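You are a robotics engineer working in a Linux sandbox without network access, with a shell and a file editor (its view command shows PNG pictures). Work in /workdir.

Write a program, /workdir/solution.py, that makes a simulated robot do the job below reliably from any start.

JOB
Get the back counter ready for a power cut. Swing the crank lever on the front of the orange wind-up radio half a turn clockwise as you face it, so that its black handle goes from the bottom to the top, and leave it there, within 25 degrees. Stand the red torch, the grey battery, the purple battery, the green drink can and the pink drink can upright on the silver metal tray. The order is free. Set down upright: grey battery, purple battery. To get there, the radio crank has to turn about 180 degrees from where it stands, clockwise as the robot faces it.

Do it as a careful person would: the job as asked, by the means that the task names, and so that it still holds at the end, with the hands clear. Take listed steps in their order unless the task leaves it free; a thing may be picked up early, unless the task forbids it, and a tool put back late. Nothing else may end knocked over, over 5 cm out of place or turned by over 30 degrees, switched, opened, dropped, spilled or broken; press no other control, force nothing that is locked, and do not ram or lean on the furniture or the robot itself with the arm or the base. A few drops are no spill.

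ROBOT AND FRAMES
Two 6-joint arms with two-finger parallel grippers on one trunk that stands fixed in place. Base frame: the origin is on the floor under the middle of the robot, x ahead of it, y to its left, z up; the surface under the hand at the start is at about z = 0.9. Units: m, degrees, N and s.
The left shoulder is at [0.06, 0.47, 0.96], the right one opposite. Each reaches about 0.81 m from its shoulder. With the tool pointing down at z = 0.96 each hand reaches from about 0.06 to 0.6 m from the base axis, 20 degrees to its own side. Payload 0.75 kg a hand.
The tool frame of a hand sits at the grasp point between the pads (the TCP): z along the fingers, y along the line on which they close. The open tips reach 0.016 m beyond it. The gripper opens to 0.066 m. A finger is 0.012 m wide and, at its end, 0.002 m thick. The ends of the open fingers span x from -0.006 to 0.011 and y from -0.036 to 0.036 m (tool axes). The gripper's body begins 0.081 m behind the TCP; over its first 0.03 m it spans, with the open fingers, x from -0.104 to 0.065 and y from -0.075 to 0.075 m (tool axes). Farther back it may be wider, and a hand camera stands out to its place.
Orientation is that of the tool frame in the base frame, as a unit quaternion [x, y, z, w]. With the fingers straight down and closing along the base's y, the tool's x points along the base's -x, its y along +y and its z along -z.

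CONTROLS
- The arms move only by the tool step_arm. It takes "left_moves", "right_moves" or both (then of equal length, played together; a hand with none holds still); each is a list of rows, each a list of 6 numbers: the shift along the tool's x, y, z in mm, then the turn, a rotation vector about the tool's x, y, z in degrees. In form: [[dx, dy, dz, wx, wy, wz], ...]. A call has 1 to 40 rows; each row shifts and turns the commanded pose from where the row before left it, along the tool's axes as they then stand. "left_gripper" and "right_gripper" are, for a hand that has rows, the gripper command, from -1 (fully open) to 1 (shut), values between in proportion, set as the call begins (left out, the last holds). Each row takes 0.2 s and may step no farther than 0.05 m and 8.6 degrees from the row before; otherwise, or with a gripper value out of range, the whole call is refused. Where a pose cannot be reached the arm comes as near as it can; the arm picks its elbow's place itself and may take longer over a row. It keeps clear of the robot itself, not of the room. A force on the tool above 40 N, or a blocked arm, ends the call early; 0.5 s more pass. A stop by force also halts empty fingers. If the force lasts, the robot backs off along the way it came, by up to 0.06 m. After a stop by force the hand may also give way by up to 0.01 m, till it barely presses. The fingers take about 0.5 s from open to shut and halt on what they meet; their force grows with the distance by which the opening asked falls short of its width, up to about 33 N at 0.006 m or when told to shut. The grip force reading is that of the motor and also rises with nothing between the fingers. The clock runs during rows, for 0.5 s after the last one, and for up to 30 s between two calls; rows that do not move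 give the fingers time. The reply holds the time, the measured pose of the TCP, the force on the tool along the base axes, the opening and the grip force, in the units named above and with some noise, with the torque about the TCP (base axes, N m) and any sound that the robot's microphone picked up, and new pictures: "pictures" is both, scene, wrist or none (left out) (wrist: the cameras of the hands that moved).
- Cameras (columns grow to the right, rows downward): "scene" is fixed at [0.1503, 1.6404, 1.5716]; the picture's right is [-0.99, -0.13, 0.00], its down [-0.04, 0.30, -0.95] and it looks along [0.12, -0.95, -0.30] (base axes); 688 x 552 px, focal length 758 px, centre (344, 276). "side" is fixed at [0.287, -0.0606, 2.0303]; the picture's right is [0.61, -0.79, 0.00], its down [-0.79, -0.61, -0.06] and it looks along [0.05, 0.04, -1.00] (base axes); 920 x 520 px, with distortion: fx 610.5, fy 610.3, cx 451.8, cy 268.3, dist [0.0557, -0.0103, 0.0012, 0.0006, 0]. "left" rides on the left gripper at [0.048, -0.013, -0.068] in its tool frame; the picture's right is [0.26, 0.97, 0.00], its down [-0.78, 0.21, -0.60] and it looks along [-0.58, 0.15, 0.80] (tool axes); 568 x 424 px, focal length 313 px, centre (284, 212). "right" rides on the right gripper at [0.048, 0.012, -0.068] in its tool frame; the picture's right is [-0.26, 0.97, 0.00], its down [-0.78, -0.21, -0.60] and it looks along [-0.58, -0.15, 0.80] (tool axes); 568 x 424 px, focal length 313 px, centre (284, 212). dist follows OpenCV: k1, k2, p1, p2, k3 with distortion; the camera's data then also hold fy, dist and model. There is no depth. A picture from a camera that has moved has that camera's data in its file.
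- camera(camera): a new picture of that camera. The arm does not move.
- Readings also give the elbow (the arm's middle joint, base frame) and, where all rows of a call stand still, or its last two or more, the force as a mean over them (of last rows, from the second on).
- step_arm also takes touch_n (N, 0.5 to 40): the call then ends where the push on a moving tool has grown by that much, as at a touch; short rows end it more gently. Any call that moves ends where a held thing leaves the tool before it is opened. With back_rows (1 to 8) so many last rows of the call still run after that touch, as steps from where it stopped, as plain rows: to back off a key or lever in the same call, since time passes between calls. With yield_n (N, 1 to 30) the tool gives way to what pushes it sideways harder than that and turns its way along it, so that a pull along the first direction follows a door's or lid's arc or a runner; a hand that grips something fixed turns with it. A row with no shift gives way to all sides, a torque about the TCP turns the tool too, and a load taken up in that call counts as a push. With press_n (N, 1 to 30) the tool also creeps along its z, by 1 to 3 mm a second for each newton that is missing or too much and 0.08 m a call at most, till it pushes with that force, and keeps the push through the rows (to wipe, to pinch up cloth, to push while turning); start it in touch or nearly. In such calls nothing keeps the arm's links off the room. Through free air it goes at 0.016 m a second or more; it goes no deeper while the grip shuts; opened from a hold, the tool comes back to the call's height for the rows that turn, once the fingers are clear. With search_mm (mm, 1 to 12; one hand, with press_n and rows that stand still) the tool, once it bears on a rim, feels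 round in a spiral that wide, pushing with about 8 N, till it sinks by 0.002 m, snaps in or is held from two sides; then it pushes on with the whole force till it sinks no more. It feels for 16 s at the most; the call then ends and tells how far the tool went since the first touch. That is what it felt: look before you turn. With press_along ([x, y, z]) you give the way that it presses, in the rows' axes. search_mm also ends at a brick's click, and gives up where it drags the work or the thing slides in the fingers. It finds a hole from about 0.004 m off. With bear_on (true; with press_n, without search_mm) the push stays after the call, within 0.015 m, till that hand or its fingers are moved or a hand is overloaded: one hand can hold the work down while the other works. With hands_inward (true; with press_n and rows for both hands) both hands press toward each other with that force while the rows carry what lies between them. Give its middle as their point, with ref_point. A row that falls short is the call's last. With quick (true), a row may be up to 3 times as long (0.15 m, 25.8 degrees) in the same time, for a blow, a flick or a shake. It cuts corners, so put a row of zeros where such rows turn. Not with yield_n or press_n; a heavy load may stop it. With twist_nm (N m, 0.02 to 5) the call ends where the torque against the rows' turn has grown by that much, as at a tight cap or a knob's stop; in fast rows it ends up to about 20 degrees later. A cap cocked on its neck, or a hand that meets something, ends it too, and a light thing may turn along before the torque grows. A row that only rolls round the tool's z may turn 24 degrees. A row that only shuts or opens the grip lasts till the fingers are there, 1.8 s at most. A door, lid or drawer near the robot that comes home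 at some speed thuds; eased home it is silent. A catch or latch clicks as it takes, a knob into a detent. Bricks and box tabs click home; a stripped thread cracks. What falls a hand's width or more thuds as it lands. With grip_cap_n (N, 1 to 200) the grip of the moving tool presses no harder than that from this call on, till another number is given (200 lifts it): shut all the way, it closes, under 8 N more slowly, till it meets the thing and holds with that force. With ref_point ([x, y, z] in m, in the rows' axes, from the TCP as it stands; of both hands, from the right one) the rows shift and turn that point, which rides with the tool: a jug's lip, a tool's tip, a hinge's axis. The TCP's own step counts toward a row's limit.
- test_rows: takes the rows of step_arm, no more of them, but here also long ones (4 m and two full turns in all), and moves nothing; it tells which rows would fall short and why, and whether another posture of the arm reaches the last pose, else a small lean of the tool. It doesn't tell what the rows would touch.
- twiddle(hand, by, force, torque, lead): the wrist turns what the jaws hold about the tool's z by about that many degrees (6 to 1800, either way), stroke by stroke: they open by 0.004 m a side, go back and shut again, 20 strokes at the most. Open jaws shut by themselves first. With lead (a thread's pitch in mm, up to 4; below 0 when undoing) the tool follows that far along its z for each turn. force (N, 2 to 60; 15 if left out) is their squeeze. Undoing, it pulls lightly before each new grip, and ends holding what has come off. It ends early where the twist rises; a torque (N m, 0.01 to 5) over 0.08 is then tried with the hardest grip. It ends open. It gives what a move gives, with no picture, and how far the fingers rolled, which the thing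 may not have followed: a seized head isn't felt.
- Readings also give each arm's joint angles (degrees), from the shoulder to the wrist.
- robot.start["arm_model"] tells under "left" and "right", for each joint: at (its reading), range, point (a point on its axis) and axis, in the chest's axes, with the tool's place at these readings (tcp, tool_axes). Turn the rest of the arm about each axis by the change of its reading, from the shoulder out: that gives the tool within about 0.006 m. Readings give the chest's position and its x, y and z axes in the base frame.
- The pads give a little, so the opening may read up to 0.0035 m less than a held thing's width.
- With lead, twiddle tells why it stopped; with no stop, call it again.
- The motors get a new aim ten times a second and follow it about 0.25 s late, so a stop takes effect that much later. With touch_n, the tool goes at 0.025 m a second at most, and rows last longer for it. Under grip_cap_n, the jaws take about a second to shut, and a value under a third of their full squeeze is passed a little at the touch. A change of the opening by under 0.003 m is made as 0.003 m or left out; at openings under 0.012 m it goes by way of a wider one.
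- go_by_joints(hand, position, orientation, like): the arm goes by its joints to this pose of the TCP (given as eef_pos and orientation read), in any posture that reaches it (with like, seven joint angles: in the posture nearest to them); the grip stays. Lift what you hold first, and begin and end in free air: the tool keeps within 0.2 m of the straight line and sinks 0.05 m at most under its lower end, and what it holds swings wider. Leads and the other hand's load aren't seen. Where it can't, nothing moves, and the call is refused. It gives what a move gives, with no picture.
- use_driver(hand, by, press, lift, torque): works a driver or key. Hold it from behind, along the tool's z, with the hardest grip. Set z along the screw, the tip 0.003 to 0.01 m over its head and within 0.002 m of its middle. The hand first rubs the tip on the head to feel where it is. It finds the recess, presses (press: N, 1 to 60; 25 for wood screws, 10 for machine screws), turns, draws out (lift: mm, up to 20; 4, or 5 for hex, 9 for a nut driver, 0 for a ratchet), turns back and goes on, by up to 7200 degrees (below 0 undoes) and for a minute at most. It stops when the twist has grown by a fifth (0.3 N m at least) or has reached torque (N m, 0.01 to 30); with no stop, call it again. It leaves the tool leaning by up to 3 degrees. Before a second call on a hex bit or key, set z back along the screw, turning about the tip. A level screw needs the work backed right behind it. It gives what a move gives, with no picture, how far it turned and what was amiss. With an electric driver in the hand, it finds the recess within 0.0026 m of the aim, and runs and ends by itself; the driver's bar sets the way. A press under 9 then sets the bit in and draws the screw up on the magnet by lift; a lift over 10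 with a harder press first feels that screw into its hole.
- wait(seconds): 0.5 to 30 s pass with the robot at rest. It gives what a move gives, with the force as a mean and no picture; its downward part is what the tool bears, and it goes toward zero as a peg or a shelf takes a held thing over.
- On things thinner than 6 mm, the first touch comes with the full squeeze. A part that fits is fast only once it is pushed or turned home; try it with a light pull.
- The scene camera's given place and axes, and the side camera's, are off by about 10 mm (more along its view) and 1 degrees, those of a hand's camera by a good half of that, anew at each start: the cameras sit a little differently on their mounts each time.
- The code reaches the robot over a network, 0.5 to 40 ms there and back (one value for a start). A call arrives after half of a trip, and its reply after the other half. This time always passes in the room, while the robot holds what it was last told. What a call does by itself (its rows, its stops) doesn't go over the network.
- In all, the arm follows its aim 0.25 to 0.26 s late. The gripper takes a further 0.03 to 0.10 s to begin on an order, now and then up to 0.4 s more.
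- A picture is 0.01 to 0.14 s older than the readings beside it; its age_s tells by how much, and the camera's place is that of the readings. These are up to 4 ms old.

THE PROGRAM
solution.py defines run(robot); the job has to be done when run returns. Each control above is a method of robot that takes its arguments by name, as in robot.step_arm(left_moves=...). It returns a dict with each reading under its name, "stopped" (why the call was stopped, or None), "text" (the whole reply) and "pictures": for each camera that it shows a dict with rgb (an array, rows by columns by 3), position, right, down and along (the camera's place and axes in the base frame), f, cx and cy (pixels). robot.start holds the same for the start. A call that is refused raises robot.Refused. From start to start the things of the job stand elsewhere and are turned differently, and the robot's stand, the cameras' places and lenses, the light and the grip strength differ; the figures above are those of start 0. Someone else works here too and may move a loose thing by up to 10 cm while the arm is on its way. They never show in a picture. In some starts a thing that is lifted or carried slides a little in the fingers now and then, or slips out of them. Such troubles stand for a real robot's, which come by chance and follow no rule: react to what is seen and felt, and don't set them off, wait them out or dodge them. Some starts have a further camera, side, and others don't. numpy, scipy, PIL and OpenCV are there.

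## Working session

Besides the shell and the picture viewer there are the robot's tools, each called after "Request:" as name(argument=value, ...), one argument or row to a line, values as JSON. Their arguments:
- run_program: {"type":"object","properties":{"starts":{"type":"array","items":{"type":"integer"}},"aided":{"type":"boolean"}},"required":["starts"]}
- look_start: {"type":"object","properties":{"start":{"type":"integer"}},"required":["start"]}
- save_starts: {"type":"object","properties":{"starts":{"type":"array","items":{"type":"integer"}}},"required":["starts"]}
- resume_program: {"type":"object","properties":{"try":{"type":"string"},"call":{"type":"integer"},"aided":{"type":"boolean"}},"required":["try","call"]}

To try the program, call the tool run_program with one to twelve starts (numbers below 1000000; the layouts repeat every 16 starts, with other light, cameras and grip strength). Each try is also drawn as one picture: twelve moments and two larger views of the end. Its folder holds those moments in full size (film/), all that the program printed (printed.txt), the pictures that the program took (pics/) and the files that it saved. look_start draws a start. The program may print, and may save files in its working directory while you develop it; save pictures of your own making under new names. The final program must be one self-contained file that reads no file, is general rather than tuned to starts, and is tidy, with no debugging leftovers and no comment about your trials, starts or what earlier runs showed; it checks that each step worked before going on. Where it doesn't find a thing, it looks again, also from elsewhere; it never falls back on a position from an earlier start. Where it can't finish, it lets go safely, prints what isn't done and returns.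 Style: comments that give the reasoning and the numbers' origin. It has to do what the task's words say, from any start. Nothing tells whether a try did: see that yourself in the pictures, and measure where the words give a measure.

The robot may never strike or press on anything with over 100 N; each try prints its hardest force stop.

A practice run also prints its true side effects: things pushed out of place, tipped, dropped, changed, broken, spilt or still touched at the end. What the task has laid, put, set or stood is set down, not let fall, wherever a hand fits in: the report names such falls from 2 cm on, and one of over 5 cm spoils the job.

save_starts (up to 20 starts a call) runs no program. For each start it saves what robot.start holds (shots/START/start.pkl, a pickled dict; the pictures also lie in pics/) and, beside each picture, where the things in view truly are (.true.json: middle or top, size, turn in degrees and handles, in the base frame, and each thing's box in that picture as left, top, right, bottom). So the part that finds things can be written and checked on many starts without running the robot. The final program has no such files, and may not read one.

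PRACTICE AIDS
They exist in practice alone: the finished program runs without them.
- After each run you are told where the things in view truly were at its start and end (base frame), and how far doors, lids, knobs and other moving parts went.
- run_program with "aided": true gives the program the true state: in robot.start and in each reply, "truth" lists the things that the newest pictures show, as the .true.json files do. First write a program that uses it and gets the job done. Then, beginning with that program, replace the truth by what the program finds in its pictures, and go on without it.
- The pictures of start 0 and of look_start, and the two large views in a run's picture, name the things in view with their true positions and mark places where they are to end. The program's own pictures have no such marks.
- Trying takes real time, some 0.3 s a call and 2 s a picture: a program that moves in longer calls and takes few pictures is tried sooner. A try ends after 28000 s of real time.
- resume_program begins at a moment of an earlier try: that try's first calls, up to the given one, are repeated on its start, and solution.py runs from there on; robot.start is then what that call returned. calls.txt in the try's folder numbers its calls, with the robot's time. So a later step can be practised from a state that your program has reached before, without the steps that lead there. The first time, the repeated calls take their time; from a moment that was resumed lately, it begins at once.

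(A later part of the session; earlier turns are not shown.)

```bash
cd /workdir && cat src/30_solids.py src/40_fixtures.py
```

```text
# ---------------------------------------------------------------- the things that stand

class Solid:
    """A shape that is round about an axis.

    sides: (radius, height, radius, height) of each stretch of its profile.
    rings: (radius, height, face, weight) of each circle that shows as an edge; face is 1 or -1
           where it bounds an end face, whose far half shows from that end as well.
    head:  (radius, height) of a wide part that can hide the rest.
    """

    def __init__(self, sides, rings, head=None):
        self.sides, self.head = np.array(sides), head
        self.radius, self.height = self.sides[:, [0, 2]].max(), max(ring[1] for ring in rings)
        samples = []
        for r0, z0, r1, z1 in sides:
            count = max(2, round((z1 - z0) / 0.006))
            samples += [(r0 + (r1 - r0) * t, z0 + (z1 - z0) * t, (r1 - r0) / (z1 - z0), (z1 - z0) / count)
                        for t in (np.arange(count) + 0.5) / count]
        self.profile = np.array(samples).T
        self.rings = np.array([(*ring, a) for ring in rings for a in (np.arange(24) + 0.5) * np.pi / 12]).T

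    def frame(self, eye, foot, axis):
        """Axes with z along the shape and x toward the camera, and the camera's x and z in them."""
        level = ((eye - foot) * axis).sum(-1, keepdims=True)
        toward = eye - foot - level * axis
        away = np.linalg.norm(toward, axis=-1, keepdims=True) + 1e-9
        return np.stack([toward / away, np.cross(axis, toward / away), axis], -2), away, level

    def in_sight(self, local, away, level):
        if self.head is None:
            return 1.0
        x, y, z = np.moveaxis(local, -1, 0)
        t = (self.head[1] - z) / (level - z + 1e-9)
        return ~((t > 0.002) & (t < 1) & (np.hypot(x + (away - x) * t, y * (1 - t)) < self.head[0]))

    def outline(self, eye, foot, axis):
        """Points, tangents and weights of the edges that show, for many poses at once."""
        axes, away, level = self.frame(eye, foot, axis)
        r, z, slope, step = self.profile
        cos = np.clip((r + slope * (level - z)) / away, -1, 1)     # where the line of sight grazes it
        sin, one = np.sqrt(1 - cos * cos), np.ones_like(cos)
        points = [np.stack([r * cos, s * r * sin, z * one], -1) for s in (1, -1)]
        tangents = [np.stack([slope * cos, s * slope * sin, one], -1) * step[:, None] for s in (1, -1)]
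        weights = [sin > 0.2] * 2
        r, z, face, weight, a = self.rings
        each = np.ones_like(away)[..., None]
        points.append(np.stack([r * np.cos(a), r * np.sin(a), z], -1) * each)
        tangents.append(np.stack([-r * np.sin(a), r * np.cos(a), 0 * a], -1) * each * np.pi / 12)
        weights.append(weight * ((np.cos(a) * away > r) | (face * (level - z) > 0)))
        points, tangents, weights = (np.concatenate(x, 1) for x in (points, tangents, weights))
        return foot[:, None] + points @ axes, tangents @ axes, weights * self.in_sight(points, away, level)

    def band(self, eye, foot, axis, low, high):
        """Points on the surface between two heights and points just beside it, each with weights."""
        axes, away, level = self.frame(eye, foot, axis)
        if low == high:     # the top face, which shows from above only
            around = np.arange(8) * np.pi / 4
            for radii in ((0.3, 0.65), (1.25,)):
                local = np.array([[r * self.radius * np.cos(a), r * self.radius * np.sin(a), low]
                                  for r in radii for a in around])
                yield foot[:, None] + local @ axes, 1.0
            return
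        z = np.linspace(low, high, max(2, round((high - low) / 0.015)))
        r = np.interp(z, self.profile[1], self.profile[0])
        graze = np.arccos(np.clip(r / away, 0, 1))
        for grow, shares in ((0.0, (-0.6, -0.3, 0.0, 0.3, 0.6)), (0.005, (-1, 1))):
            local = np.concatenate([np.stack([(r + grow) * np.cos(s * graze), (r + grow) * np.sin(s * graze),
                                              z + 0 * graze], -1) for s in shares], 1)
            yield foot[:, None] + local @ axes, self.in_sight(local, away, level)


# Profiles as measured in close pictures.
CAN = Solid([(0.029, 0.0094, 0.029, 0.1186), (0.029, 0.1186, 0.0263, 0.126)],
            [(0.029, 0.0094, -1, 0.7), (0.029, 0.0175, 0, 1.0), (0.029, 0.1175, 0, 1.0), (0.0263, 0.127, 0, 0.5),
             (0.024, 0.134, 1, 1.3)])
TORCH = Solid([(0.0178, 0.0, 0.0178, 0.014), (0.0167, 0.014, 0.0167, 0.07), (0.0157, 0.07, 0.0157, 0.1043),
               (0.0157, 0.1043, 0.0256, 0.126), (0.0256, 0.126, 0.0256, 0.1385), (0.0265, 0.1385, 0.0265, 0.15)],
              [(0.0178, 0.0, -1, 1.0), (0.0265, 0.1385, 0, 1.0), (0.0265, 0.15, 1, 0.7)], head=(0.0265, 0.1385))
CELL = Solid([(0.0165, 0.0, 0.0165, 0.0585)], [(0.0165, 0.0, -1, 1.0), (0.0163, 0.0585, 1, 1.0)])

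# Each thing's shape, and its colours as (colour, from height, to height, weight). The cans'
# labels are partly cream and mirror the wood, so their own colour weighs more where it shows.
LOOKS = {
    "red torch": (TORCH, [("red", 0.005, 0.132, 0.75), ("black", 0.141, 0.148, 0.25)]),
    "grey battery": (CELL, [("dark grey", 0.006, 0.052, 1.0)]),
    "purple battery": (CELL, [("purple", 0.006, 0.055, 1.0)]),
    "green can": (CAN, [("green", 0.022, 0.114, 0.7), ("pink", 0.022, 0.114, -0.7), ("grey", 0.131, 0.131, 0.7)]),
    "pink can": (CAN, [("pink", 0.022, 0.114, 0.6), ("green", 0.022, 0.114, -0.7), ("grey", 0.131, 0.131, 0.7)]),
}
# A thing that lies is lit from above, which makes it paler, and a can's lid then mirrors the wood.
LYING_COLOURS = {
    "grey battery": [("grey", 0.006, 0.052, 0.8)],
    "green can": [("green", 0.022, 0.114, 1.0), ("grey", 0.119, 0.125, 0.3)],
    "pink can": [("pale pink", 0.022, 0.114, 2.0), ("red", 0.022, 0.114, -1.0), ("grey", 0.119, 0.125, 0.3)],
}
PRIOR = 0.004           # what a pose one usual error off costs, as a share of the outline
COUNTER_GRID = np.mgrid[0.22:0.8:0.006, -0.9:0.9:0.006].reshape(2, -1).T


def lies(axis):
    return axis[2] < 0.7


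def colours_of(name, axis):
    return LYING_COLOURS.get(name, LOOKS[name][1]) if lies(axis) else LOOKS[name][1]


def colour_score(view, name, foot, axis):
    """High where a thing in this pose shows its colours and what lies beside it doesn't."""
    solid, bands = LOOKS[name][0], colours_of(name, axis[0])
    total = 0.0
    for colour, low, high, weight in bands:
        inside, beside = solid.band(view.eye, foot, axis, low, high)
        found, seen = view.colour_match(colour, *inside)
        total = total + weight * found / np.maximum(seen, 0.6)
        if weight > 0:
            found, seen = view.colour_match(colour, *beside)
            total = total - 0.6 * weight * found / np.maximum(seen, 0.3)
    return total


def peaks(rows, values, apart, count):
    """The best rows whose first two columns lie apart from each other."""
    chosen, values = [], values.copy()
    while len(chosen) < count and len(values) and values.max() > 0.3:
        chosen.append(rows[values.argmax()])
        values[np.linalg.norm(rows[:, :2] - chosen[-1][:2], axis=1) < apart] = -1
    return chosen


def middle_of(solid, place, axis):
    """The middle of a thing that stands or lies at a place on the counter."""
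    return at_height(place, TOP + (solid.radius if lies(axis) else solid.height / 2))


def place_error(view, point):
    """How far a seen place may be off: the hand's own error, and its tilt's over the distance."""
    return 0.004 + (view.doubt + 0.005) * np.linalg.norm(point - view.tcp)


class Sighting:
    """Where one picture shows a thing.

    foot, axis:  its pose as it appears from the hand; the fingers go by this.
    place:       the spot under its middle, with what is left of the camera's tilt taken out.
    error:       how far that may be off.
    rise:        how much higher it appears than it would on the counter.
    """

    def __init__(self, view, name, foot, axis, place, expected):
        solid = LOOKS[name][0]
        self.view, self.name, self.foot, self.axis, self.place = view, name, foot, axis, at_height(place, TOP)
        middle = foot + axis * solid.height / 2
        self.range, self.error = np.linalg.norm(middle - view.eye), place_error(view, middle)
        self.rise = middle[2] - middle_of(solid, place, axis)[2]
        points, tangents, weights = solid.outline(view.eye, foot[None], axis[None])
        edges, seen = view.edge_match(points, tangents, weights, shrink_for(view, solid, middle, 110), False)
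        self.seen = float(seen[0])
        self.enough = self.seen > (0.33 if expected else 0.6)      # less of it will do where it is known to be
        self.edges = float(edges[0]) / max(self.seen, 0.45 if expected else 0.6)
        self.colour = float(colour_score(view, name, foot[None], axis[None])[0])
        self.score = self.edges + 0.5 * self.colour
        self.hull = cv2.convexHull(np.float32(np.clip(view.project(points[0]), -2000, 2000)))

    def agrees(self, other):
        """Whether this fits another sighting, or what is believed of the thing."""
        return (lies(self.axis) == lies(other.axis)
                and level_distance(self.place, other.place) < 1.3 * (self.error + other.error))

    def overlap(self, other):
        """The share of this one's patch in the picture that the other's covers."""
        return cv2.intersectConvexConvex(self.hull, other.hull)[0] / (cv2.contourArea(self.hull) + 1e-6)


def shrink_for(view, solid, middle, pixels):
    """How often to halve the picture till the thing is no wider than so many pixels."""
    width = 2 * solid.radius * view.focal / np.linalg.norm(middle - view.eye)
    return int(np.clip(np.ceil(np.log2(width / pixels)), 0, 2))


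def fit_thing(view, name, place, axis=UP, trust=None):
    """Fit a thing near a place and an axis. The rows are x and y, a stretch along the line of sight
    and two tilts. For an upright thing these stand for the camera's error; a lying one may point
    anywhere, and it slopes a little where it rests on its head or on the tray's rim."""
    solid = LOOKS[name][0]
    seed, lying = middle_of(solid, place, axis), lies(axis)
    across, doubts = ([np.cross(UP, axis), UP], [0.5, 0.07]) if lying else (np.eye(3)[:2], view.doubt)

    def poses(rows):
        middle = view.eye + (at_height(rows, seed[2]) - view.eye) * np.exp(rows[:, 2:3])
        axes = unit(axis + rows[:, 3:] @ across)
        level = middle if lying else middle + np.cross(np.cross(axes, UP), middle - view.tcp)
        return middle - axes * solid.height / 2, axes, level

    def score(rows, pixels, wide):
        foot, axes, level = poses(rows)
        edges, seen = view.edge_match(*solid.outline(view.eye, foot, axes), shrink_for(view, solid, seed, pixels), wide)
        odd = ((rows[:, 3:] / doubts) ** 2).sum(1) + ((level[:, 2] - seed[2]) / 0.007) ** 2
        if trust:
            odd += ((level - seed)[:, :2] ** 2).sum(1) / trust ** 2
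        return edges + 0.3 * (1 - seen) + 0.3 * colour_score(view, name, foot, axes) - PRIOR * odd

    spread = [solid.radius / 3, solid.radius / 3, 0.04, 0.15 if lying else 0.03, 0.03]
    best, row = -9.0, None
    for _ in range(3):      # labels hold many edges, so one search alone can get stuck
        _, rough = maximise(lambda rows: score(rows, 60, True), [*seed[:2], 0, 0, 0], spread, 6)
        value, fine = maximise(lambda rows: score(rows, 110, False), rough, [0.001, 0.001, 0.02, 0.02, 0.02], 7, 128)
        if value > best:
            best, row = value, fine
        if best < 0.42:     # not worth another search
            break
    return Sighting(view, name, *(x[0] for x in poses(row[None])), expected=bool(trust))


def best_seeds(view, name, middles, axes, shortlist):
    """(place, axis) for the few poses that look most like the thing: a shortlist by colour, then by
    its rough outline as well."""
    if not len(middles):
        return []
    solid = LOOKS[name][0]
    feet = middles - axes * solid.height / 2
    values = colour_score(view, name, feet, axes)
    middles, feet, axes, values = (x[np.argsort(-values)[:shortlist]] for x in (middles, feet, axes, values))
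    shrinks = np.array([shrink_for(view, solid, middle, 45) for middle in middles])
    for shrink in set(shrinks):
        k = shrinks == shrink
        values[k] = 0.5 * values[k] + view.edge_match(*solid.outline(view.eye, feet[k], axes[k]), shrink, True)[0]
    return [(row[:3], row[3:]) for row in peaks(np.c_[middles, axes], values, 1.2 * solid.radius, 3)]


def standing_seeds(view, name):
    """Where on the counter the picture suggests the thing standing."""
    solid, bands = LOOKS[name]
    feet = at_height(COUNTER_GRID, TOP)
    feet = feet[np.linalg.norm(feet - view.eye, axis=1) < 0.8]
    colour = "grey" if solid is CAN else bands[0][0]
    heights = np.array([0.92, 0.96, 1.0] if solid is CAN else [0.25, 0.5, 0.75]) * solid.height
    feet = feet[view.colour_match(colour, feet[:, None] + heights[:, None] * UP)[0] > 0.25]
    return best_seeds(view, name, feet + UP * solid.height / 2, np.tile(UP, (len(feet), 1)), 600)


def lying_seeds(view, name, last):
    """Where the picture suggests the thing lying, within a roll of its last place. The two ends of a
    can or a cell look much alike, but what topples ends with its top away from where it stood."""
    solid = LOOKS[name][0]
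    middles = at_height(COUNTER_GRID, TOP + solid.radius)
    middles = middles[np.linalg.norm(middles - last.place, axis=1) < 0.3]
    around = 0.6 * solid.radius * np.array([[0, 0, 0], [1, 0, 0], [-1, 0, 0], [0, 1, 0], [0, -1, 0]])
    middles = middles[view.colour_match(colours_of(name, 0 * UP)[0][0], middles[:, None] + around)[0] > 0.15]
    angles = np.tile(np.radians(np.arange(0, 360, 15)), len(middles))
    middles, axes = np.repeat(middles, 24, 0), np.c_[np.cos(angles), np.sin(angles), 0 * angles]
    likely = (solid is TORCH) | ((axes * (last.axis if lies(last.axis) else middles - last.place)).sum(1) > 0)
    return best_seeds(view, name, middles[likely], axes[likely], 6000)

# ---------------------------------------------------------------- tray, boxes and radio

# Colour, length, width and height of the tray and of the two boxes that a hand could meet.
BOXES = {"tray": ("grey", 0.39, 0.27, 0.018), "basket": ("red", 0.345, 0.255, 0.065),
         "cash box": ("blue", 0.168, 0.25, 0.085)}


def box_score(views, name, rows, margins):
    """For rows of (x, y, yaw): how much of the box's border shows its colour inside and another
    outside, summed over the views."""
    colour, length, width, height = BOXES[name]
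    along, across = np.linspace(-0.43, 0.43, 10) * length, np.linspace(-0.4, 0.4, 7) * width
    border = np.array([(u, s * width / 2, 0, s) for s in (1, -1) for u in along]
                      + [(s * length / 2, v, s, 0) for s in (1, -1) for v in across])
    phase = np.exp(1j * rows[:, 2:3])
    centre = rows[:, :1] + 1j * rows[:, 1:2]
    edge, outward = centre + phase * (border[:, 0] + 1j * border[:, 1]), phase * (border[:, 2] + 1j * border[:, 3])
    total = np.zeros(len(rows))
    for view in views:
        # The outline runs along the foot of the sides that face the camera and the top of the others.
        facing = ((view.eye[0] + 1j * view.eye[1] - edge) * outward.conj()).real > 0
        z = TOP + height * np.where(facing, name == "tray", 1.0)
        for margin in margins:
            inner, outer = (view.index(view.project(np.stack([p.real, p.imag, z], -1)))
                            for p in (edge - margin * outward, edge + margin * outward))
            shade = view.colours[colour]
            total += (view.free[inner] * view.free[outer] * (shade[inner] - shade[outer])).mean(1) / len(margins)
        core = centre + 0.5 * (edge - centre)
        found, seen = view.colour_match(colour, np.stack([core.real, core.imag, 0 * z + TOP + height / 2], -1))
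        total -= 0.5 * (seen - found)
    return total


def fit_box(views, name, near=None, within=0.0):
    """(score, (x, y, yaw)) of a box anywhere on the counter, or within some way of an earlier pose."""
    if near is None:
        rows = np.mgrid[0.32:0.8:0.025, -0.95:1.0:0.025, 0:np.pi:np.pi / 14].reshape(3, -1).T
        middles = np.c_[rows[:, :2], np.full(len(rows), TOP + 0.02)][:, None]
        around = np.array([[0.05, 0, 0], [-0.05, 0, 0], [0, 0.05, 0], [0, -0.05, 0]])
        rows = rows[sum(view.colour_match(BOXES[name][0], middles + around)[0] for view in views) > 0.4]
    else:
        limits = within * np.array([1, 1, 5])
        rows = near + limits * np.mgrid[-1:1:13j, -1:1:13j, -1:1:9j].reshape(3, -1).T
    if not len(rows):
        return 0.0, None

    def score(rows, margins=(0.005, 0.012, 0.02)):
        # A side that is out of sight can't place the box, so it stays where it was in that respect.
        drift = 0 if near is None else (((rows - near) / limits) ** 2).sum(1)
        return box_score(views, name, rows, margins) - 0.03 * drift

    values = np.concatenate([score(part, [0.025]) for part in np.array_split(rows, 1 + len(rows) // 3000)])
    return max((maximise(score, seed, [0.015, 0.015, 0.1], 8, 128) for seed in peaks(rows, values + 9, 0.04, 3)),
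               key=lambda result: result[0])


# The radio is bolted square to the counter. Its parts are given from the crank's pivot on its
# front, as measured in close pictures.
PIVOT_HEIGHT = 0.985
CRANK_RADIUS = 0.05
KNOB_DEPTH = 0.066      # from the front to the middle of the black handle
HUB_FRONT, KNOB_FRONT, LEVER_FRONT, LEVER_HALF = 0.024, 0.074, 0.0226, 0.0092
KNOB = Solid([(0.0104, 0.0, 0.0104, 0.018)], [(0.0104, 0.0, 0, 0.5), (0.0104, 0.018, 1, 1.0)])
HUB = Solid([(0.0141, 0.0, 0.0141, 0.01)], [(0.0141, 0.01, 1, 1.0)])
PANELS = [(-0.038, 0.0312, 0.0725, 0.0915),     # display: y from and to, z from and to
          (0.0694, 0.1326, 0.0826, 0.094),      # name plate
          (0.08, 0.14, -0.0726, 0.0008)]        # grille
ORANGE_SPOTS = np.array([[0, y, z] for y in (-0.055, -0.03, 0.035, 0.06) for z in (-0.06, -0.03, 0.03, 0.055)]
                        + [[0, y, 0.018] for y in (0.085, 0.125)] + [[0, 0.05, 0.085], [0, -0.052, 0.08]])


def crank_arm(degrees):
    """From the pivot toward the handle; 0 is down, and clockwise as the robot faces it passes +y."""
    angle = np.radians(degrees)
    return np.stack([0 * angle, np.sin(angle), -np.cos(angle)], -1)


def handle_offset(degrees):
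    return CRANK_RADIUS * crank_arm(degrees) - [KNOB_DEPTH, 0, 0]


def radio_colours(view, pivot, axes):
    """High where the front is orange, and its panels and what lies beside it aren't."""
    def orange(local):
        found, seen = view.colour_match("orange", pivot[:, None] + np.asarray(local, float) @ axes)
        return found + 0.3 * (1 - seen)

    beyond = [[0.04, y, z] for y in (-0.13, 0.2) for z in (-0.04, 0.04)] + [[0, y, -0.105] for y in (-0.03, 0.1)]
    total = orange(ORANGE_SPOTS) - 0.5 * orange(beyond) - 0.3 * orange([[-HUB_FRONT, 0, 0]])
    for y0, y1, z0, z1 in PANELS:
        total -= 0.2 * orange([[0, y0 + t * (y1 - y0), (z0 + z1) / 2] for t in (0.15, 0.5, 0.85)])
    return total


def radio_outline(view, pivot, axes, angle):
    """Points, tangents and weights of the panels' borders, the hub, the lever and the handle."""
    corners = np.array([[[0, y0, z0], [0, y1, z0], [0, y1, z1], [0, y0, z1]] for y0, y1, z0, z1 in PANELS])
    lines = np.roll(corners, -1, 1) - corners
    local = (corners + np.linspace(0.1, 0.9, 5)[:, None, None, None] * lines).reshape(-1, 3)
    parts = [(pivot[:, None] + local @ axes, np.tile(lines.reshape(-1, 3) / 5, (5, 1)) @ axes,
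              np.full((len(pivot), len(local)), 0.7))]
    out = -axes[:, 0]
    arm, side = ((crank_arm(a)[:, None] @ axes)[:, 0] for a in (angle, angle + 90))
    parts.append(HUB.outline(view.eye, pivot + (HUB_FRONT - HUB.height) * out, out))
    parts.append(KNOB.outline(view.eye, pivot + CRANK_RADIUS * arm + (KNOB_FRONT - KNOB.height) * out, out))
    reach = np.linspace(0.017, 0.037, 6)[:, None]
    for s in (1, -1):
        line = (pivot + LEVER_FRONT * out + s * LEVER_HALF * side)[:, None] + reach * arm[:, None]
        parts.append((line, 0 * line + 0.004 * arm[:, None], np.ones(line.shape[:2])))
    return [np.concatenate(x, 1) for x in zip(*parts)]


class RadioSighting:
    """The radio in one picture, looked for anywhere or within `trust` of a known pivot.

    place:   its pivot, with the camera's tilt taken out.
    handle:  the black handle as it appears from the hand.
    angle:   the crank's angle against the radio's own panels.
    """

    def __init__(self, view, near=None, trust=0.01):
        seed = near
        if near is None:
            grid = np.mgrid[0.55:0.85:0.012, -0.45:0.45:0.008, -0.032:0.033:0.008].reshape(3, -1).T + PIVOT_HEIGHT * UP
            seed = grid[radio_colours(view, grid, np.eye(3)).argmax()]
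        shrink = int(CRANK_RADIUS * view.focal / np.linalg.norm(seed - view.eye) > 50)

        def poses(rows):
            pivot, axes = rows[:, :3], Rotation.from_rotvec(rows[:, 3:6]).as_matrix().transpose(0, 2, 1)
            handle = pivot + (handle_offset(rows[:, 6])[:, None] @ axes)[:, 0]
            return pivot, axes, handle, view.tcp + (axes @ (pivot - view.tcp)[..., None])[..., 0]

        def score(rows, shrink, wide):
            pivot, axes, handle, place = poses(rows)
            edges, seen = view.edge_match(*radio_outline(view, pivot, axes, rows[:, 6]), shrink, wide)
            black = view.colour_match("black", handle[:, None] + 0.005 * np.r_[np.eye(3), -np.eye(3)])[0]
            odd = (rows[:, 3:6] ** 2).sum(1) / view.doubt ** 2 + ((place[:, 2] - PIVOT_HEIGHT) / 0.01) ** 2
            if near is not None:
                odd += ((place - near)[:, :2] ** 2).sum(1) / trust ** 2
            return edges + 0.3 * (1 - seen) + 0.3 * radio_colours(view, pivot, axes) + 0.15 * black - PRIOR * odd

        # Every eighth of a turn is tried, so the angle doesn't depend on what the hand believes it did.
        results = [(0.0, np.array([*seed, 0, 0, 0, angle])) for angle in range(0, 360, 45)]
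        for keep, level, wide, spread in ((8, shrink, True, [0.01, 0.007, 0.007, 0.03, 0.03, 0.03, 15]),
                                          (3, 0, True, [0.004, 0.002, 0.002, 0.02, 0.02, 0.02, 8]),
                                          (3, 0, False, [0.002, 0.001, 0.001, 0.02, 0.02, 0.02, 4])):
            results = [maximise(lambda rows: score(rows, level, wide), row, spread, 9) for _, row in results[:keep]]
            results.sort(key=lambda result: -result[0])
        row = results[0][1]
        pivot, axes, handle, place = poses(row[None])
        edges, seen = view.edge_match(*radio_outline(view, pivot, axes, row[None, 6]), 0, False)
        self.score = float(edges[0]) / max(float(seen[0]), 0.5)
        self.angle = (row[6] + 90) % 360 - 90
        self.handle, self.place = handle[0], at_height(place[0], PIVOT_HEIGHT)
        self.view, self.tilt, self.error = view, -row[3:6], place_error(view, pivot[0])
```

```bash
cd /workdir && cat src/60_scene.py
```

```text
# ---------------------------------------------------------------- what is known of the counter

class Thing:
    """One of the five things: where it is believed to be, how far that may be off, and its axis
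    from the foot to the top."""

    def __init__(self, name, place, error, axis=UP):
        self.name, self.solid, self.place, self.error, self.axis = name, LOOKS[name][0], place, error, axis
        self.lost = False

    def top(self):
        return 2 * middle_of(self.solid, self.place, self.axis)[2] - TOP

    def prism(self, margin=0.0):
        half = (self.solid.height / 2 - 0.6 * self.solid.radius, 0) if lies(self.axis) else (0, 0)
        return prism(self.place, half, self.solid.radius + 0.5 * self.error + margin, top=self.top() + margin / 2,
                     yaw=float(np.radians(heading(self.axis))))

    def patch(self, view):
        """The outline of the part of a picture that it may take up."""
        ends = middle_of(self.solid, self.place, self.axis) + np.array([[-0.5], [0.5]]) * self.solid.height * self.axis
        around = unit(np.cross(self.axis, [[1, 0, 1], [1, 1, 1], [0, 1, 1], [-1, 1, 1]]))
        corners = ends[:, None] + (self.solid.radius + self.error) * np.r_[around, -around]
        return cv2.convexHull(np.int32(np.clip(view.project(corners.reshape(-1, 3)), -2000, 2000)))


class Scene:
    """What is known of the counter, kept up to date from every picture."""

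    def __init__(self):
        self.things, self.boxes = {}, {}
        self.tray = self.pivot = None
        self.pivot_error, self.angle = 0.03, 0.0
        self.failed = defaultdict(list)     # for each step, the grasps that didn't work

    def from_tray(self, local):
        spots = self.tray[0] + 1j * self.tray[1] + np.exp(1j * self.tray[2]) * (local[..., 0] + 1j * local[..., 1])
        return np.stack([spots.real, spots.imag, TOP + 0 * spots.real], -1)

    def to_tray(self, place):
        local = (place[0] - self.tray[0] + 1j * (place[1] - self.tray[1])) * np.exp(-1j * self.tray[2])
        return np.array([local.real, local.imag])

    def tray_outline(self):
        return prism(self.tray, TRAY_FLOOR + 0.015, yaw=self.tray[2])

    def edge(self):
        """The counter's front edge; the radio is bolted down 0.435 behind it."""
        return self.pivot[0] - 0.435

    def prisms(self):
        return {name: thing.prism() for name, thing in self.things.items()}

    def obstacles(self, held=None):
        """What a route keeps off. A hand on its way is less sure of its place than one that has
        looked and settled, and a touch is enough to topple a thing, so these get a wide berth."""
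        return [*self.fixtures(), *(thing.prism(0.02) for thing in self.things.values() if thing.name != held)]

    def fixtures(self, crank=True):
        """Everything but the five things. The counter's height is known better than any seen place,
        so it is given a few millimetres low, which weighs its gap accordingly."""
        x, y, _ = self.pivot
        found = [prism((x + 0.1, 0), (0.53, 2), top=TOP - 0.006),
                 prism((x + 0.3, 0), (0.1, 2), top=3),                                  # wall
                 prism((x + 0.2, y + 0.7), (0.1, 0.4), bottom=1.15, top=3),             # key cabinet
                 prism((x + 0.044, y + 0.035), (0.044, 0.105), top=1.085),              # radio
                 prism((x + 0.08, y + 0.035), (0.01, 0.105), top=1.22),                 # its aerial
                 prism((x - 0.012, y + 0.11), radius=0.018, bottom=1.02, top=1.05)]     # its power switch
        if crank:
            side = CRANK_RADIUS * crank_arm(self.angle)[1] / 2
            found.append(prism((x - 0.04, y + side), (0.04, 0.012 + abs(side)), top=PIVOT_HEIGHT + 0.062))
        for name, pose in self.boxes.items():
            _, length, width, height = BOXES[name]
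            found.append(prism(pose, (length / 2, width / 2), radius=0.015, top=TOP + height, yaw=pose[2]))
        for local, half in (((0.187, 0), (0.008, 0.13)), ((0, 0.127), (0.19, 0.008))):
            rims = self.from_tray(np.outer([1, -1], local))
            found += [prism(middle, half, top=TOP + 0.016, yaw=self.tray[2]) for middle in rims]
        return found

    def missing(self, name):
        return name not in self.things or self.things[name].lost

    def on_tray(self, name):
        if self.missing(name) or lies(self.things[name].axis):
            return False
        thing = self.things[name]
        return bool((abs(self.to_tray(thing.place)) < TRAY_FLOOR - thing.solid.radius + 0.008).all())

    def plausible(self, sighting):
        """Clear enough, not a part of the radio, and no farther off than someone may have moved it."""
        name, (x, y, _) = sighting.name, sighting.place - self.pivot
        return (sighting.score > 0.62 and sighting.enough and sighting.range < 0.7
                and not (x > -0.03 and abs(y - 0.035) < 0.15 + x)
                and (self.missing(name) or level_distance(sighting.place, self.things[name].place) < 0.15))

    def sightings(self, view):
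        """The best reading of one picture: no thing twice, and no two things in one patch of it.
        Only a thing that has gone missing is looked for lying down."""
        rated = []
        for name in LOOKS:
            seeds, thing = standing_seeds(view, name), self.things.get(name)
            if thing and view.shows(at_height(thing.place, 0.2 * TOP + 0.8 * thing.top())):
                rated.append((0.1, fit_thing(view, name, thing.place, thing.axis, thing.error + 0.005)))
            if thing and (thing.lost or lies(thing.axis)):
                seeds += lying_seeds(view, name, thing)
            rated += [(0.0, fit_thing(view, name, *seed)) for seed in seeds]
        kept = []
        for _, sighting in sorted(rated, key=lambda entry: -entry[0] - entry[1].score):
            if self.plausible(sighting) and not any(
                    other.name == sighting.name or sighting.overlap(other) > 0.55
                    or level_distance(other.place, sighting.place) < 0.03 for other in kept):
                kept.append(sighting)
        return kept

    def see_things(self, views):
        """Take in what some pictures show of the five things. Gives the nearest sighting of each."""
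        found, nearest = [sighting for view in views for sighting in self.sightings(view)], {}
        for name in LOOKS:
            own = [sighting for sighting in found if sighting.name == name]
            groups = [[b for b in own if b.agrees(a)] for a in own]
            group = max(groups, key=lambda group: sum((s.score - 0.5) / s.error for s in group), default=None)
            if not group:
                continue
            best = min(group, key=lambda sighting: sighting.error)
            place = np.average([s.place for s in group], 0, [s.error ** -2 for s in group])
            if not self.missing(name) and best.agrees(self.things[name]):
                thing = self.things[name]
                place = np.average([place, thing.place], 0, [best.error ** -2, thing.error ** -2])
                error = min(best.error, thing.error)
            elif max(sighting.score for sighting in group) > 0.72:      # a new place needs more proof
                error = best.error
            else:
                continue
            self.things[name], nearest[name] = Thing(name, place, error, best.axis if lies(best.axis) else UP), best
            for sighting in group:
                if sighting.score > 0.85 and sighting.seen > 0.55 and not lies(sighting.axis):
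                    sighting.view.bias.learn(sighting.view, np.cross(sighting.axis, UP)[:2])
        return nearest

    def find_tray(self, views):
        """Where some pictures show the tray, and whether that is clearly not where it was."""
        views = [view.align().without([thing.patch(view) for thing in self.things.values()]) for view in views]
        (here, _), (there, pose) = (fit_box(views, "tray", self.tray, within) for within in (0.012, 0.12))
        return pose, there > here + 0.12 * len(views) and level_distance(pose, self.tray) > 0.03

    def see_radio(self, view):
        """Take in the radio if the picture shows it clearly."""
        sighting = RadioSighting(view, self.pivot, self.pivot_error + 0.005)
        if sighting.score < 0.42:
            return None
        if sighting.score > 0.5:
            view.bias.learn(view, sighting.tilt)
        if sighting.error < self.pivot_error + 0.002:
            self.pivot, self.pivot_error = sighting.place, sighting.error
        self.angle = sighting.angle
        return sighting
```

```bash
cd /workdir && cat src/90_job.py
```

```text
# ---------------------------------------------------------------- the job

GRIP_FORCE = 20         # holds a full can well and doesn't dent it
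KNOB_FORCE = 9          # the pads have to twist on the crank's handle; a hard grip triples the effort
SURVEY_HEIGHT = 1.27    # as high as the wrist can still look down from
SAFE_HEIGHT = 1.09      # the fingertips clear the torch, which is the tallest thing
ATTEMPTS = 6            # setbacks after which a step is given up


def perch(hand, bearing):
    """High and drawn in, out of the other arm's way, with the camera toward a bearing."""
    return from_polar(hand, [0.2, bearing, SURVEY_HEIGHT, 0, 12, 0])


def viewpoint(hand, point, back, height, lean):
    """So far short of a point, or as near to that as the arm gets without stretching."""
    span, wrist = point - SHOULDER[hand], -WRIST_TO_TCP * tool_axes(np.array([0, 0, 0, 0, lean, 0]))[:, 2]
    farthest = np.sqrt(0.575 ** 2 - (height + wrist[2] - SHOULDER[hand][2]) ** 2) - wrist[0]
    return from_polar(hand, [np.clip(np.hypot(*span[:2]) - back, 0.19, farthest), heading(span), height, 0, lean, 0])


class Load:
    """A thing in the fingers, in the tool's frame."""

    def __init__(self, arm, thing, grasp, middle, axis):
        self.thing, self.grip, self.grasp = thing, grip_for(thing), grasp
        self.middle, self.axis = (middle - grasp[:3]) @ arm.axes, axis @ arm.axes
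        self.floor = arm.tcp[2] - self.depth(arm.axes)      # the counter's height as this hand reads it
        self.marks = self.skin(arm.look())

    def depth(self, axes):
        """How far under the TCP its lowest point is."""
        solid, steep = self.thing.solid, min(abs(axes[2] @ self.axis), 1)
        return steep * solid.height / 2 + np.sqrt(1 - steep ** 2) * solid.radius - axes[2] @ self.middle

    def balls(self):
        solid = self.thing.solid
        along = np.linspace(-0.5, 0.5, 5)[:, None] * (solid.height - solid.radius)
        return np.c_[self.middle + along * self.axis, np.full(5, solid.radius)]

    def skin(self, view):
        """The side that faces the camera, unrolled at a millimetre a row from 0.04 under its foot:
        how sharply the brightness changes along it, and NaN where it is out of sight."""
        solid, axes = self.thing.solid, turn(view.tilt) @ view.tool
        foot = view.tcp + axes @ (self.middle - self.axis * solid.height / 2)
        frame = solid.frame(view.eye, foot, axes @ self.axis)[0]
        z, around = np.mgrid[-0.04:solid.height + 0.005:0.001, -0.7:0.7:0.05]
        local = np.dstack([solid.radius * np.cos(around), solid.radius * np.sin(around), z])
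        pixels = view.index(view.project(foot + local @ frame))
        slope = np.diff(cv2.GaussianBlur(log_colours(view.rgb, 1.5)[0][pixels], (0, 0), 1), axis=0)
        return np.where(view.free[pixels][1:], np.sqrt(abs(slope)), np.nan)

    def sight(self, view):
        """Take in how far it has slid toward its foot since the last picture: the shift at which the
        marks on its side match best. A shift that leaves less of them to compare counts for less, and
        one that would take its top out of the pads isn't tried."""
        now, matches = self.skin(view), np.zeros(40)
        room = self.thing.solid.height / 2 + self.middle @ self.axis + 0.008
        for shift in range(min(int(1000 * room), 40)):
            before, after = self.marks[40:], now[40 - shift:len(now) - shift]
            both = np.isfinite(before + after)
            if both.sum() > 300:
                matches[shift] = np.corrcoef(before[both], after[both])[0, 1] * np.sqrt(both.mean())
        if (slid := np.nan_to_num(matches).argmax()) > 3:
            print(f"The {self.thing.name} has slid {slid} mm in the fingers.")
            self.middle = self.middle - 0.001 * slid * self.axis
        self.marks = self.skin(view)

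    def held(self, arm):
        return arm.width > 0.6 * self.grip.width

    def where(self, arm):
        """The thing as it is if it is let go now."""
        axis = arm.axes @ self.axis
        place = at_height(arm.tcp + arm.axes @ self.middle, TOP)
        return Thing(self.thing.name, place, 0.008, axis if lies(axis) else UP)


class Job:
    def __init__(self, robot):
        self.arms = {hand: Arm(robot, hand) for hand in HANDS}
        self.scene, self.setbacks = Scene(), Counter()
        self.push = 2.0     # what the crank takes, as far as is known

    # ---- getting about and looking

    def travel(self, arm, goal):
        arm.follow(find_route(arm.hand, arm.pose, goal, hand_balls(arm.hand, arm.width), self.scene.obstacles()))
        arm.learn_droop()

    def park(self, arm):
        goal = perch(arm.hand, heading(at_height(self.scene.tray, TOP) - SHOULDER[arm.hand]))
        if np.linalg.norm(goal[:3] - arm.pose[:3]) > 0.03:
            self.travel(arm, goal)

    def other(self, hand):
        return self.arms[HANDS[hand == HANDS[0]]]

    def choose(self, hand):
        """The arm that is to work, with the other one out of its way."""
        self.park(self.other(hand))
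        return self.arms[hand]

    def look_from(self, hand, pose):
        arm = self.choose(hand)
        self.travel(arm, pose)
        return arm.look()

    def withdraw(self, arm):
        """After a setback: open, draw back a little and go straight up, above all that stands."""
        for attempt in range(3):
            try:
                if arm.tcp[2] < SAFE_HEIGHT - 0.01:
                    arm.weight = 0.0
                    arm.fingers(OPEN)
                    if arm.tcp[0] > self.scene.pivot[0] - 0.11 or attempt:
                        arm.follow(shifted(backed(arm.pose, 0.04), 0.015 * UP), 0.05)
                    arm.rise(SAFE_HEIGHT)
                break
            except Setback as why:
                print("While drawing back:", why)
        arm.unflip(perch(arm.hand, heading(arm.tcp - SHOULDER[arm.hand])))

    def sweep_views(self, arm, bearings):
        """Pictures from high up, where nothing can be hit, the first from where the hand is."""
        shots = [(arm.picture, (arm.tcp, arm.axes))]
        for bearing in bearings:
            ends = to_polar(arm.hand, np.array([arm.pose, perch(arm.hand, INWARD[arm.hand] * bearing)]))
            arm.follow(from_polar(arm.hand, np.linspace(*ends, 9)), pictures="wrist")
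            shots.append((arm.picture, (arm.tcp, arm.axes)))
        quality, mount = fit_mount(arm.hand, [picture for picture, _ in shots], shots[-1][1])
        if quality > 0.3:
            arm.bias.mount = mount
        return [View(picture, pose, OPEN, arm.bias) for picture, pose in shots]

    def survey(self):
        """Find the radio, the tray and the things; from other bearings if the first don't show them."""
        scene, views = self.scene, []
        for bearings in ((50, 25, 0), (60, 37, 12)):
            left, right = (self.sweep_views(arm, bearings) for arm in self.arms.values())
            views += left + right
            radios = [RadioSighting(view) for view in left[:2] + right[:2]]
            radio = max(radios, key=lambda sighting: sighting.score)
            if radio.score < 0.42:
                continue
            scene.pivot, scene.pivot_error, scene.angle = radio.place, radio.error, radio.angle
            for sighting in radios:
                if sighting.score > 0.5 and level_distance(sighting.place, radio.place) < 0.06:
                    sighting.view.bias.learn(sighting.view, sighting.tilt)
            scene.see_things([view.align() for view in views])
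            score, tray = fit_box([view.align() for view in views], "tray")
            if score > 0.5:
                scene.tray = tray
                for name in ("basket", "cash box"):
                    score, pose = fit_box(views, name)
                    if score > 0.2:
                        scene.boxes[name] = pose
                return self.view_tray(first=True)
        raise Setback("the radio or the tray isn't in sight")

    def view_tray(self, first=False):
        """Both hands look at the tray from close above; their errors partly cancel. Later looks
        are hindered by what stands on it, so they only count if it has clearly been moved."""
        scene = self.scene
        views = [self.look_from(hand, viewpoint(hand, at_height(scene.tray, TOP), 0.12, 1.18, 8)) for hand in HANDS]
        seen = scene.see_things(views)
        pose, moved = scene.find_tray(views)
        if first or moved:
            scene.tray = pose
        return seen

    def viewpoints(self, name):
        """Where to look for a thing: round its last place first, then over the whole counter."""
        if name in self.scene.things:
            place = self.scene.things[name].place
            for hand in sorted(HANDS, key=lambda hand: level_distance(place, SHOULDER[hand])):
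                yield hand, viewpoint(hand, place, 0.12, 1.13, 20)
                yield hand, viewpoint(hand, place, 0.05, 1.18, 0)
        for hand in HANDS:
            for radius, bearing in ((0.22, 55), (0.4, 45), (0.4, 20), (0.22, 20), (0.22, -20), (0.4, -10)):
                yield hand, from_polar(hand, [radius, INWARD[hand] * bearing, 1.18, 0, 10, 0])

    def look_for(self, name):
        for hand, pose in self.viewpoints(name):
            if name in self.scene.see_things([self.look_from(hand, pose)]):
                return
        self.setbacks[name] += ATTEMPTS // 2 - 1        # a second search is all that is worth it
        raise Setback(f"the {name} is nowhere in sight")

    def preview(self, name, hand):
        """A look from a safe height at what a step is about, and at what stands round it."""
        scene = self.scene
        point, back, lean = (scene.pivot, 0.22, 30) if name == CRANK else (scene.things[name].place, 0.12, 20)
        view = self.look_from(hand, viewpoint(hand, point, back, 1.12, lean))
        seen = scene.see_things([view])
        if not (scene.see_radio(view) if name == CRANK else name in seen):
            raise Setback(f"the {name} doesn't show where it was")

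    # ---- the crank

    def swing_crank(self, step):
        """Stroke by stroke, with a close look before and after each."""
        scene, arm = self.scene, self.choose(step.hand)
        arm.fingers(KNOB_OPENING)
        for _ in range(9):
            stroke, believed = next(strokes(scene, arm.hand)), scene.angle
            hold = stroke.pose(stroke.handles[0, 0], believed)
            scene.failed[CRANK].append(hold)        # till it has worked
            sighting = scene.see_radio(self.look_from(arm.hand, crank_lookout(hold)))
            if not sighting:
                raise Setback("the crank isn't in sight")
            if CRANK in self.open_steps() and abs(scene.angle - believed) < 15:
                self.take_handle(arm, stroke, sighting)
                try:
                    self.wind(arm, stroke)
                finally:
                    self.leave_handle(arm)
            elif CRANK not in self.open_steps():
                return
            scene.failed[CRANK].pop()
        raise Setback("the crank doesn't get to the top")

    def take_handle(self, arm, stroke, sighting):
        """Come in slowly along the fingers. The readings' error changes as the wrist rolls, so the
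        handle is sighted once more with the wrist as it will hold it."""
        angle, handle = sighting.angle, sighting.handle
        arm.follow(shifted(backed(stroke.pose(handle, angle), 0.06), 0.008 * UP))
        again = RadioSighting(arm.look(), sighting.place)
        if again.score > 0.35 and np.linalg.norm(again.handle - handle) < 0.02:
            handle = again.handle
        hold = stroke.pose(handle, angle)
        near = backed(hold, 0.035)
        arm.follow(near, 0.06)
        arm.settle(near[:3], [0.003, 0.003, 0.003])
        arm.shift(hold[:3] - arm.tcp, 0.03)
        arm.settle(hold[:3], [0.003, 0.0025, 0.0025])
        arm.fingers(0, 7, grip_cap_n=KNOB_FORCE)
        if not 0.016 < arm.width < 0.032:
            self.leave_handle(arm)
            raise Setback("the crank's handle isn't in the fingers")

    def leave_handle(self, arm):
        """Stop pushing, open and draw back."""
        arm.relax()
        arm.fingers(KNOB_OPENING)
        arm.follow([shifted(arm.pose, 0.004 * UP), shifted(backed(arm.pose, 0.06), 0.01 * UP)], 0.07)

    def wind(self, arm, stroke):
        """Lead the handle round to the end of a stroke. Each command lies a few degrees ahead of
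        it, and beyond that by as much as the arm gives way to the push. That push grows while the
        crank stays behind and drops when it runs ahead. Where the hand strays from the handle's
        circle, the pads are sliding, and it is pushed back."""
        scene, goal = self.scene, stroke.angles[-1]
        handle = arm.tcp + KNOB_HOLD * arm.axes[:, 2]
        centre, way = handle - CRANK_RADIUS * crank_arm(scene.angle), np.sign(goal - scene.angle)
        stalls, astray = 0, 0.0
        while way * (goal - scene.angle) > 2 and stalls < 14:
            before, aim = scene.angle, scene.angle + 8 * way
            arm.push(stroke.pose(handle + CRANK_RADIUS * (crank_arm(aim) - crank_arm(before)), aim),
                     self.push * crank_arm(aim + 90 * way) - np.clip(800 * astray, -6, 6) * crank_arm(aim),
                     grip_cap_n=max(KNOB_FORCE, 4 + self.push / 2))
            handle = arm.tcp + KNOB_HOLD * arm.axes[:, 2]
            _, y, z = handle - centre
            astray = np.hypot(y, z) - CRANK_RADIUS
            if abs(astray) > 0.013 or arm.width < 0.016:
                raise Setback("the crank's handle slipped out")
            scene.angle = (np.degrees(np.arctan2(y, -z)) + 90) % 360 - 90
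            stalls += way * (scene.angle - before) < 2
            # A degree of the crank is 0.9 mm, for which the arm pushes with about 0.3 N.
            self.push = np.clip(self.push + 0.3 * way * (aim - scene.angle), 0, 30)
        self.push = max(self.push - 2, 0)

    # ---- the five things

    def move_thing(self, step):
        """Take a thing to its spot. If it can't be put there, it goes back to where it was."""
        if step.cost > 8:       # the hand would be 0.017 deep in something
            raise Setback(f"there is no safe way to take the {step.name}")
        scene, arm = self.scene, self.choose(step.hand)
        arm.fingers(grip_for(scene.things[step.name]).opening)
        scene.failed[step.name].append(step.take)       # till it has worked
        poses = self.hover(arm, scene.things[step.name], step.take)
        load = poses and self.pick(arm, scene.things[step.name], *poses)
        scene.failed[step.name].pop()
        if not load:
            return
        put = step.put
        if not lies(tool_axes(put) @ load.axis):
            put = arm.squared(put + [0, 0, 0, 0, np.degrees(np.arccos(-load.axis[2])) - put[4], 0], UP)
        try:
            arrived = self.bring(arm, load, put) and not self.tray_has_moved(self.other(arm.hand))
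            if not arrived:
                self.bring(arm, load, load.grasp)
            self.set_down(arm, load)
        finally:
            scene.things[step.name] = load.where(arm)
        self.let_go(arm, load)
        self.setbacks[step.name] += lies(scene.things[step.name].axis)      # so fetching can't go on for ever
        if not arrived:
            self.view_tray()
            raise Setback(f"the {step.name} had to be put back")

    def hover(self, arm, thing, take):
        """Sight the thing from close behind and go to straight above it. Gives the aim that brings
        the hand to the grasp, and that grasp; or None if the plan no longer fits how it stands.

        Someone may move it meanwhile, so it is looked at once more from above. Little of it shows
        there; in doubt, the hand goes back for a better look."""
        for _ in range(2):
            view = self.look_from(arm.hand, lookout(take, thing.top(), lies(thing.axis)))
            sighting = self.scene.see_things([view]).get(thing.name)
            if not sighting:
                raise Setback(f"the {thing.name} doesn't show where it was")
            if level_distance(sighting.place, thing.place) > 0.02 or sighting.axis @ thing.axis < 0.97:
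                return None
            axis = self.scene.things[thing.name].axis
            grasp = arm.squared(np.r_[hold_point(sighting.foot, sighting.axis, grip_for(thing)), take[3:]], axis)
            over = above(grasp, thing.top() + sighting.rise)
            arm.follow(over, 0.08)
            arm.settle(over[:3], [0.003, 0.0012, 0.008])
            check = fit_thing(arm.look(), thing.name, sighting.place, axis, 0.004)
            if check.score > min(0.65, 1.6 * check.seen) and level_distance(check.place, sighting.place) < 0.012:
                break
        return shifted(arm.pose, (grasp[2] - over[2]) * UP), grasp

    def pick(self, arm, thing, aim, grasp):
        """Come straight down round the thing and close on it."""
        grip = grip_for(thing)
        arm.follow(aim, 0.04)
        if arm.tcp[2] - grasp[2] > 0.012:
            raise Setback(f"a finger came down on the {thing.name}")
        arm.settle(grasp[:3], [0.004, 0.003, 0.003])
        arm.fingers(0, 7, grip_cap_n=GRIP_FORCE)
        if abs(arm.width - grip.width + 0.001) > 0.006:
            raise Setback(f"the {thing.name} isn't in the fingers")
        arm.weight = grip.weight
        return Load(arm, thing, grasp, grasp[:3] + thing.axis * (thing.solid.height / 2 - grip.height), thing.axis)

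    def bring(self, arm, load, put):
        """Carry the load to over a spot, at a second try if the arm is stopped. Gives whether it is there."""
        for _ in range(2):
            try:
                self.carry(arm, load, put)
                return True
            except Setback as why:
                if not load.held(arm):
                    raise
                print(f"While carrying the {load.thing.name}:", why)
        return False

    def tray_has_moved(self, arm):
        """The idle hand looks on from afar. That is rough, so it raises the alarm only once."""
        moved = not self.setbacks["tray"] and self.scene.find_tray([arm.look()])[1]
        self.setbacks["tray"] += moved
        return moved

    def lift(self, arm, load):
        """To the height for carrying, and higher if a picture shows that the load has slid."""
        arm.rise(load.floor + load.depth(arm.axes) + CARRY_HEIGHT)
        load.sight(arm.look())
        if not load.held(arm):
            raise Setback(f"the {load.thing.name} has slipped out")
        arm.rise(load.floor + load.depth(arm.axes) + CARRY_HEIGHT)

    def carry(self, arm, load, put):
        """Slowly, and no higher than the tray's rim asks for, so that a slip does little harm. A load
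        that has slid would catch on that rim, so the hand stops short of it for another look."""
        scene = self.scene
        for short_of_rim in (True, False):
            self.lift(arm, load)
            goal = np.r_[put[:2], load.floor + load.depth(tool_axes(put)) + CARRY_HEIGHT, put[3:]]
            balls, obstacles = np.r_[hand_balls(arm.hand, arm.width), load.balls()], scene.obstacles(load.thing.name)
            route = find_route(arm.hand, np.r_[arm.tcp, arm.pose[3:]], goal, balls, obstacles, scene.edge())
            if short_of_rim:
                gaps = level_gap(scene.tray_outline(), *route.T[:2]) - load.thing.solid.radius
                route = route[np.minimum.accumulate(gaps) > 0.02]
            arm.follow(route, 0.06)
        arm.settle(goal[:3], [0.006, 0.006, 1.0])
        load.sight(arm.look())

    def set_down(self, arm, load):
        """Lower it till the hand no longer follows: then it rests on what is under it. The joints
        can also stick for a step or two, so a halt well above the tray has to last longer. The aim
        never gets more than 0.025 under the hand, which presses with some 12 N."""
        floor = load.floor + load.depth(arm.axes)
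        try:
            arm.shift(min(floor + 0.018 - arm.tcp[2], -0.005) * UP, 0.04, rest=1)
            heights = [np.inf] * 4 + [arm.tcp[2]]
            while (heights[-3 if arm.tcp[2] < floor + 0.009 else -5] - arm.tcp[2] > 0.003
                   and floor - 0.045 < arm.tcp[2] < arm.pose[2] + 0.025):
                arm.shift(-0.004 * UP, 0.03, rest=1)
                heights.append(arm.tcp[2])
        except Setback:
            if arm.tcp[2] > floor + 0.012 or not load.held(arm):
                raise

    def let_go(self, arm, load):
        """Open, leave straight up and see that the thing stays as it was put."""
        thing, put = self.scene.things[load.thing.name], np.r_[arm.tcp, arm.pose[3:]]
        top = thing.top() + arm.tcp[2] - load.depth(arm.axes) - TOP
        arm.weight = 0.0
        arm.fingers(load.grip.opening)
        arm.rise(above(put, top)[2])
        arm.follow(shifted(lookout(put, top, lies(thing.axis)), SAG * UP), 0.08)
        if thing.name not in self.scene.see_things([arm.look()]):
            raise Setback(f"the {thing.name} doesn't show where it was put")

    # ---- the whole

    def open_steps(self):
        """The crank counts as done within half of the 25 degrees that are allowed."""
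        things = [name for name in LOOKS if not self.scene.on_tray(name)]
        return things if abs(self.scene.angle - 180) <= 12 else [CRANK, *things]

    def attempt(self, name, action, *arguments):
        """Do a part of a step. After a setback the hands get clear and its thing is looked for anew."""
        try:
            action(*arguments)
            return True
        except Setback as why:
            print(f"Setback ({name}):", why)
            self.setbacks[name] += 1
            if name in self.scene.things:
                self.scene.things[name].lost, self.scene.things[name].error = True, 0.03
            for arm in self.arms.values():
                self.withdraw(arm)
            return False

    def do_step(self, step, todo):
        self.preview(step.name, step.hand)
        if step.name in self.open_steps():
            step = plan(self.scene, todo, [step.name])[0]
            (self.swing_crank if step.name == CRANK else self.move_thing)(step)

    def confirm(self):
        """Look at everything again, since a later step may have upset an earlier one."""
        scene, seen = self.scene, self.view_tray()
        for name in LOOKS:
            if scene.on_tray(name) and name not in seen:
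                scene.things[name].lost = True
        hand = min(HANDS, key=lambda hand: level_distance(scene.pivot, SHOULDER[hand]))
        self.preview(CRANK, hand)

    def work(self):
        """Step by step till a last look finds nothing left that is worth trying."""
        scene, confirmed = self.scene, False
        for _ in range(40):
            todo = [name for name in self.open_steps() if self.setbacks[name] < ATTEMPTS]
            missing = [name for name in todo if name != CRANK and scene.missing(name)]
            if missing:
                self.attempt(missing[0], self.look_for, missing[0])
            elif todo:
                # A step that keeps failing waits for the others, which may make room for it.
                fewest = min(self.setbacks[name] // 2 for name in todo)
                step = plan(scene, todo, [name for name in todo if self.setbacks[name] // 2 == fewest])[0]
                self.attempt(step.name, self.do_step, step, todo)
                confirmed = False
            elif confirmed or self.setbacks["last look"] > 1:
                break
            else:
                confirmed = self.attempt("last look", self.confirm)


def run(robot):
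    job = Job(robot)
    if not any(job.attempt("first look", job.survey) for _ in range(2)):
        print("Nothing is done: the radio and the tray weren't found.")
        return
    job.work()
    for arm in job.arms.values():
        job.attempt("leaving", job.park, arm)
    left = job.open_steps()
    print("Not done: " + ", ".join(left) if left else "Done: the crank is at the top and the things are on the tray.")
```

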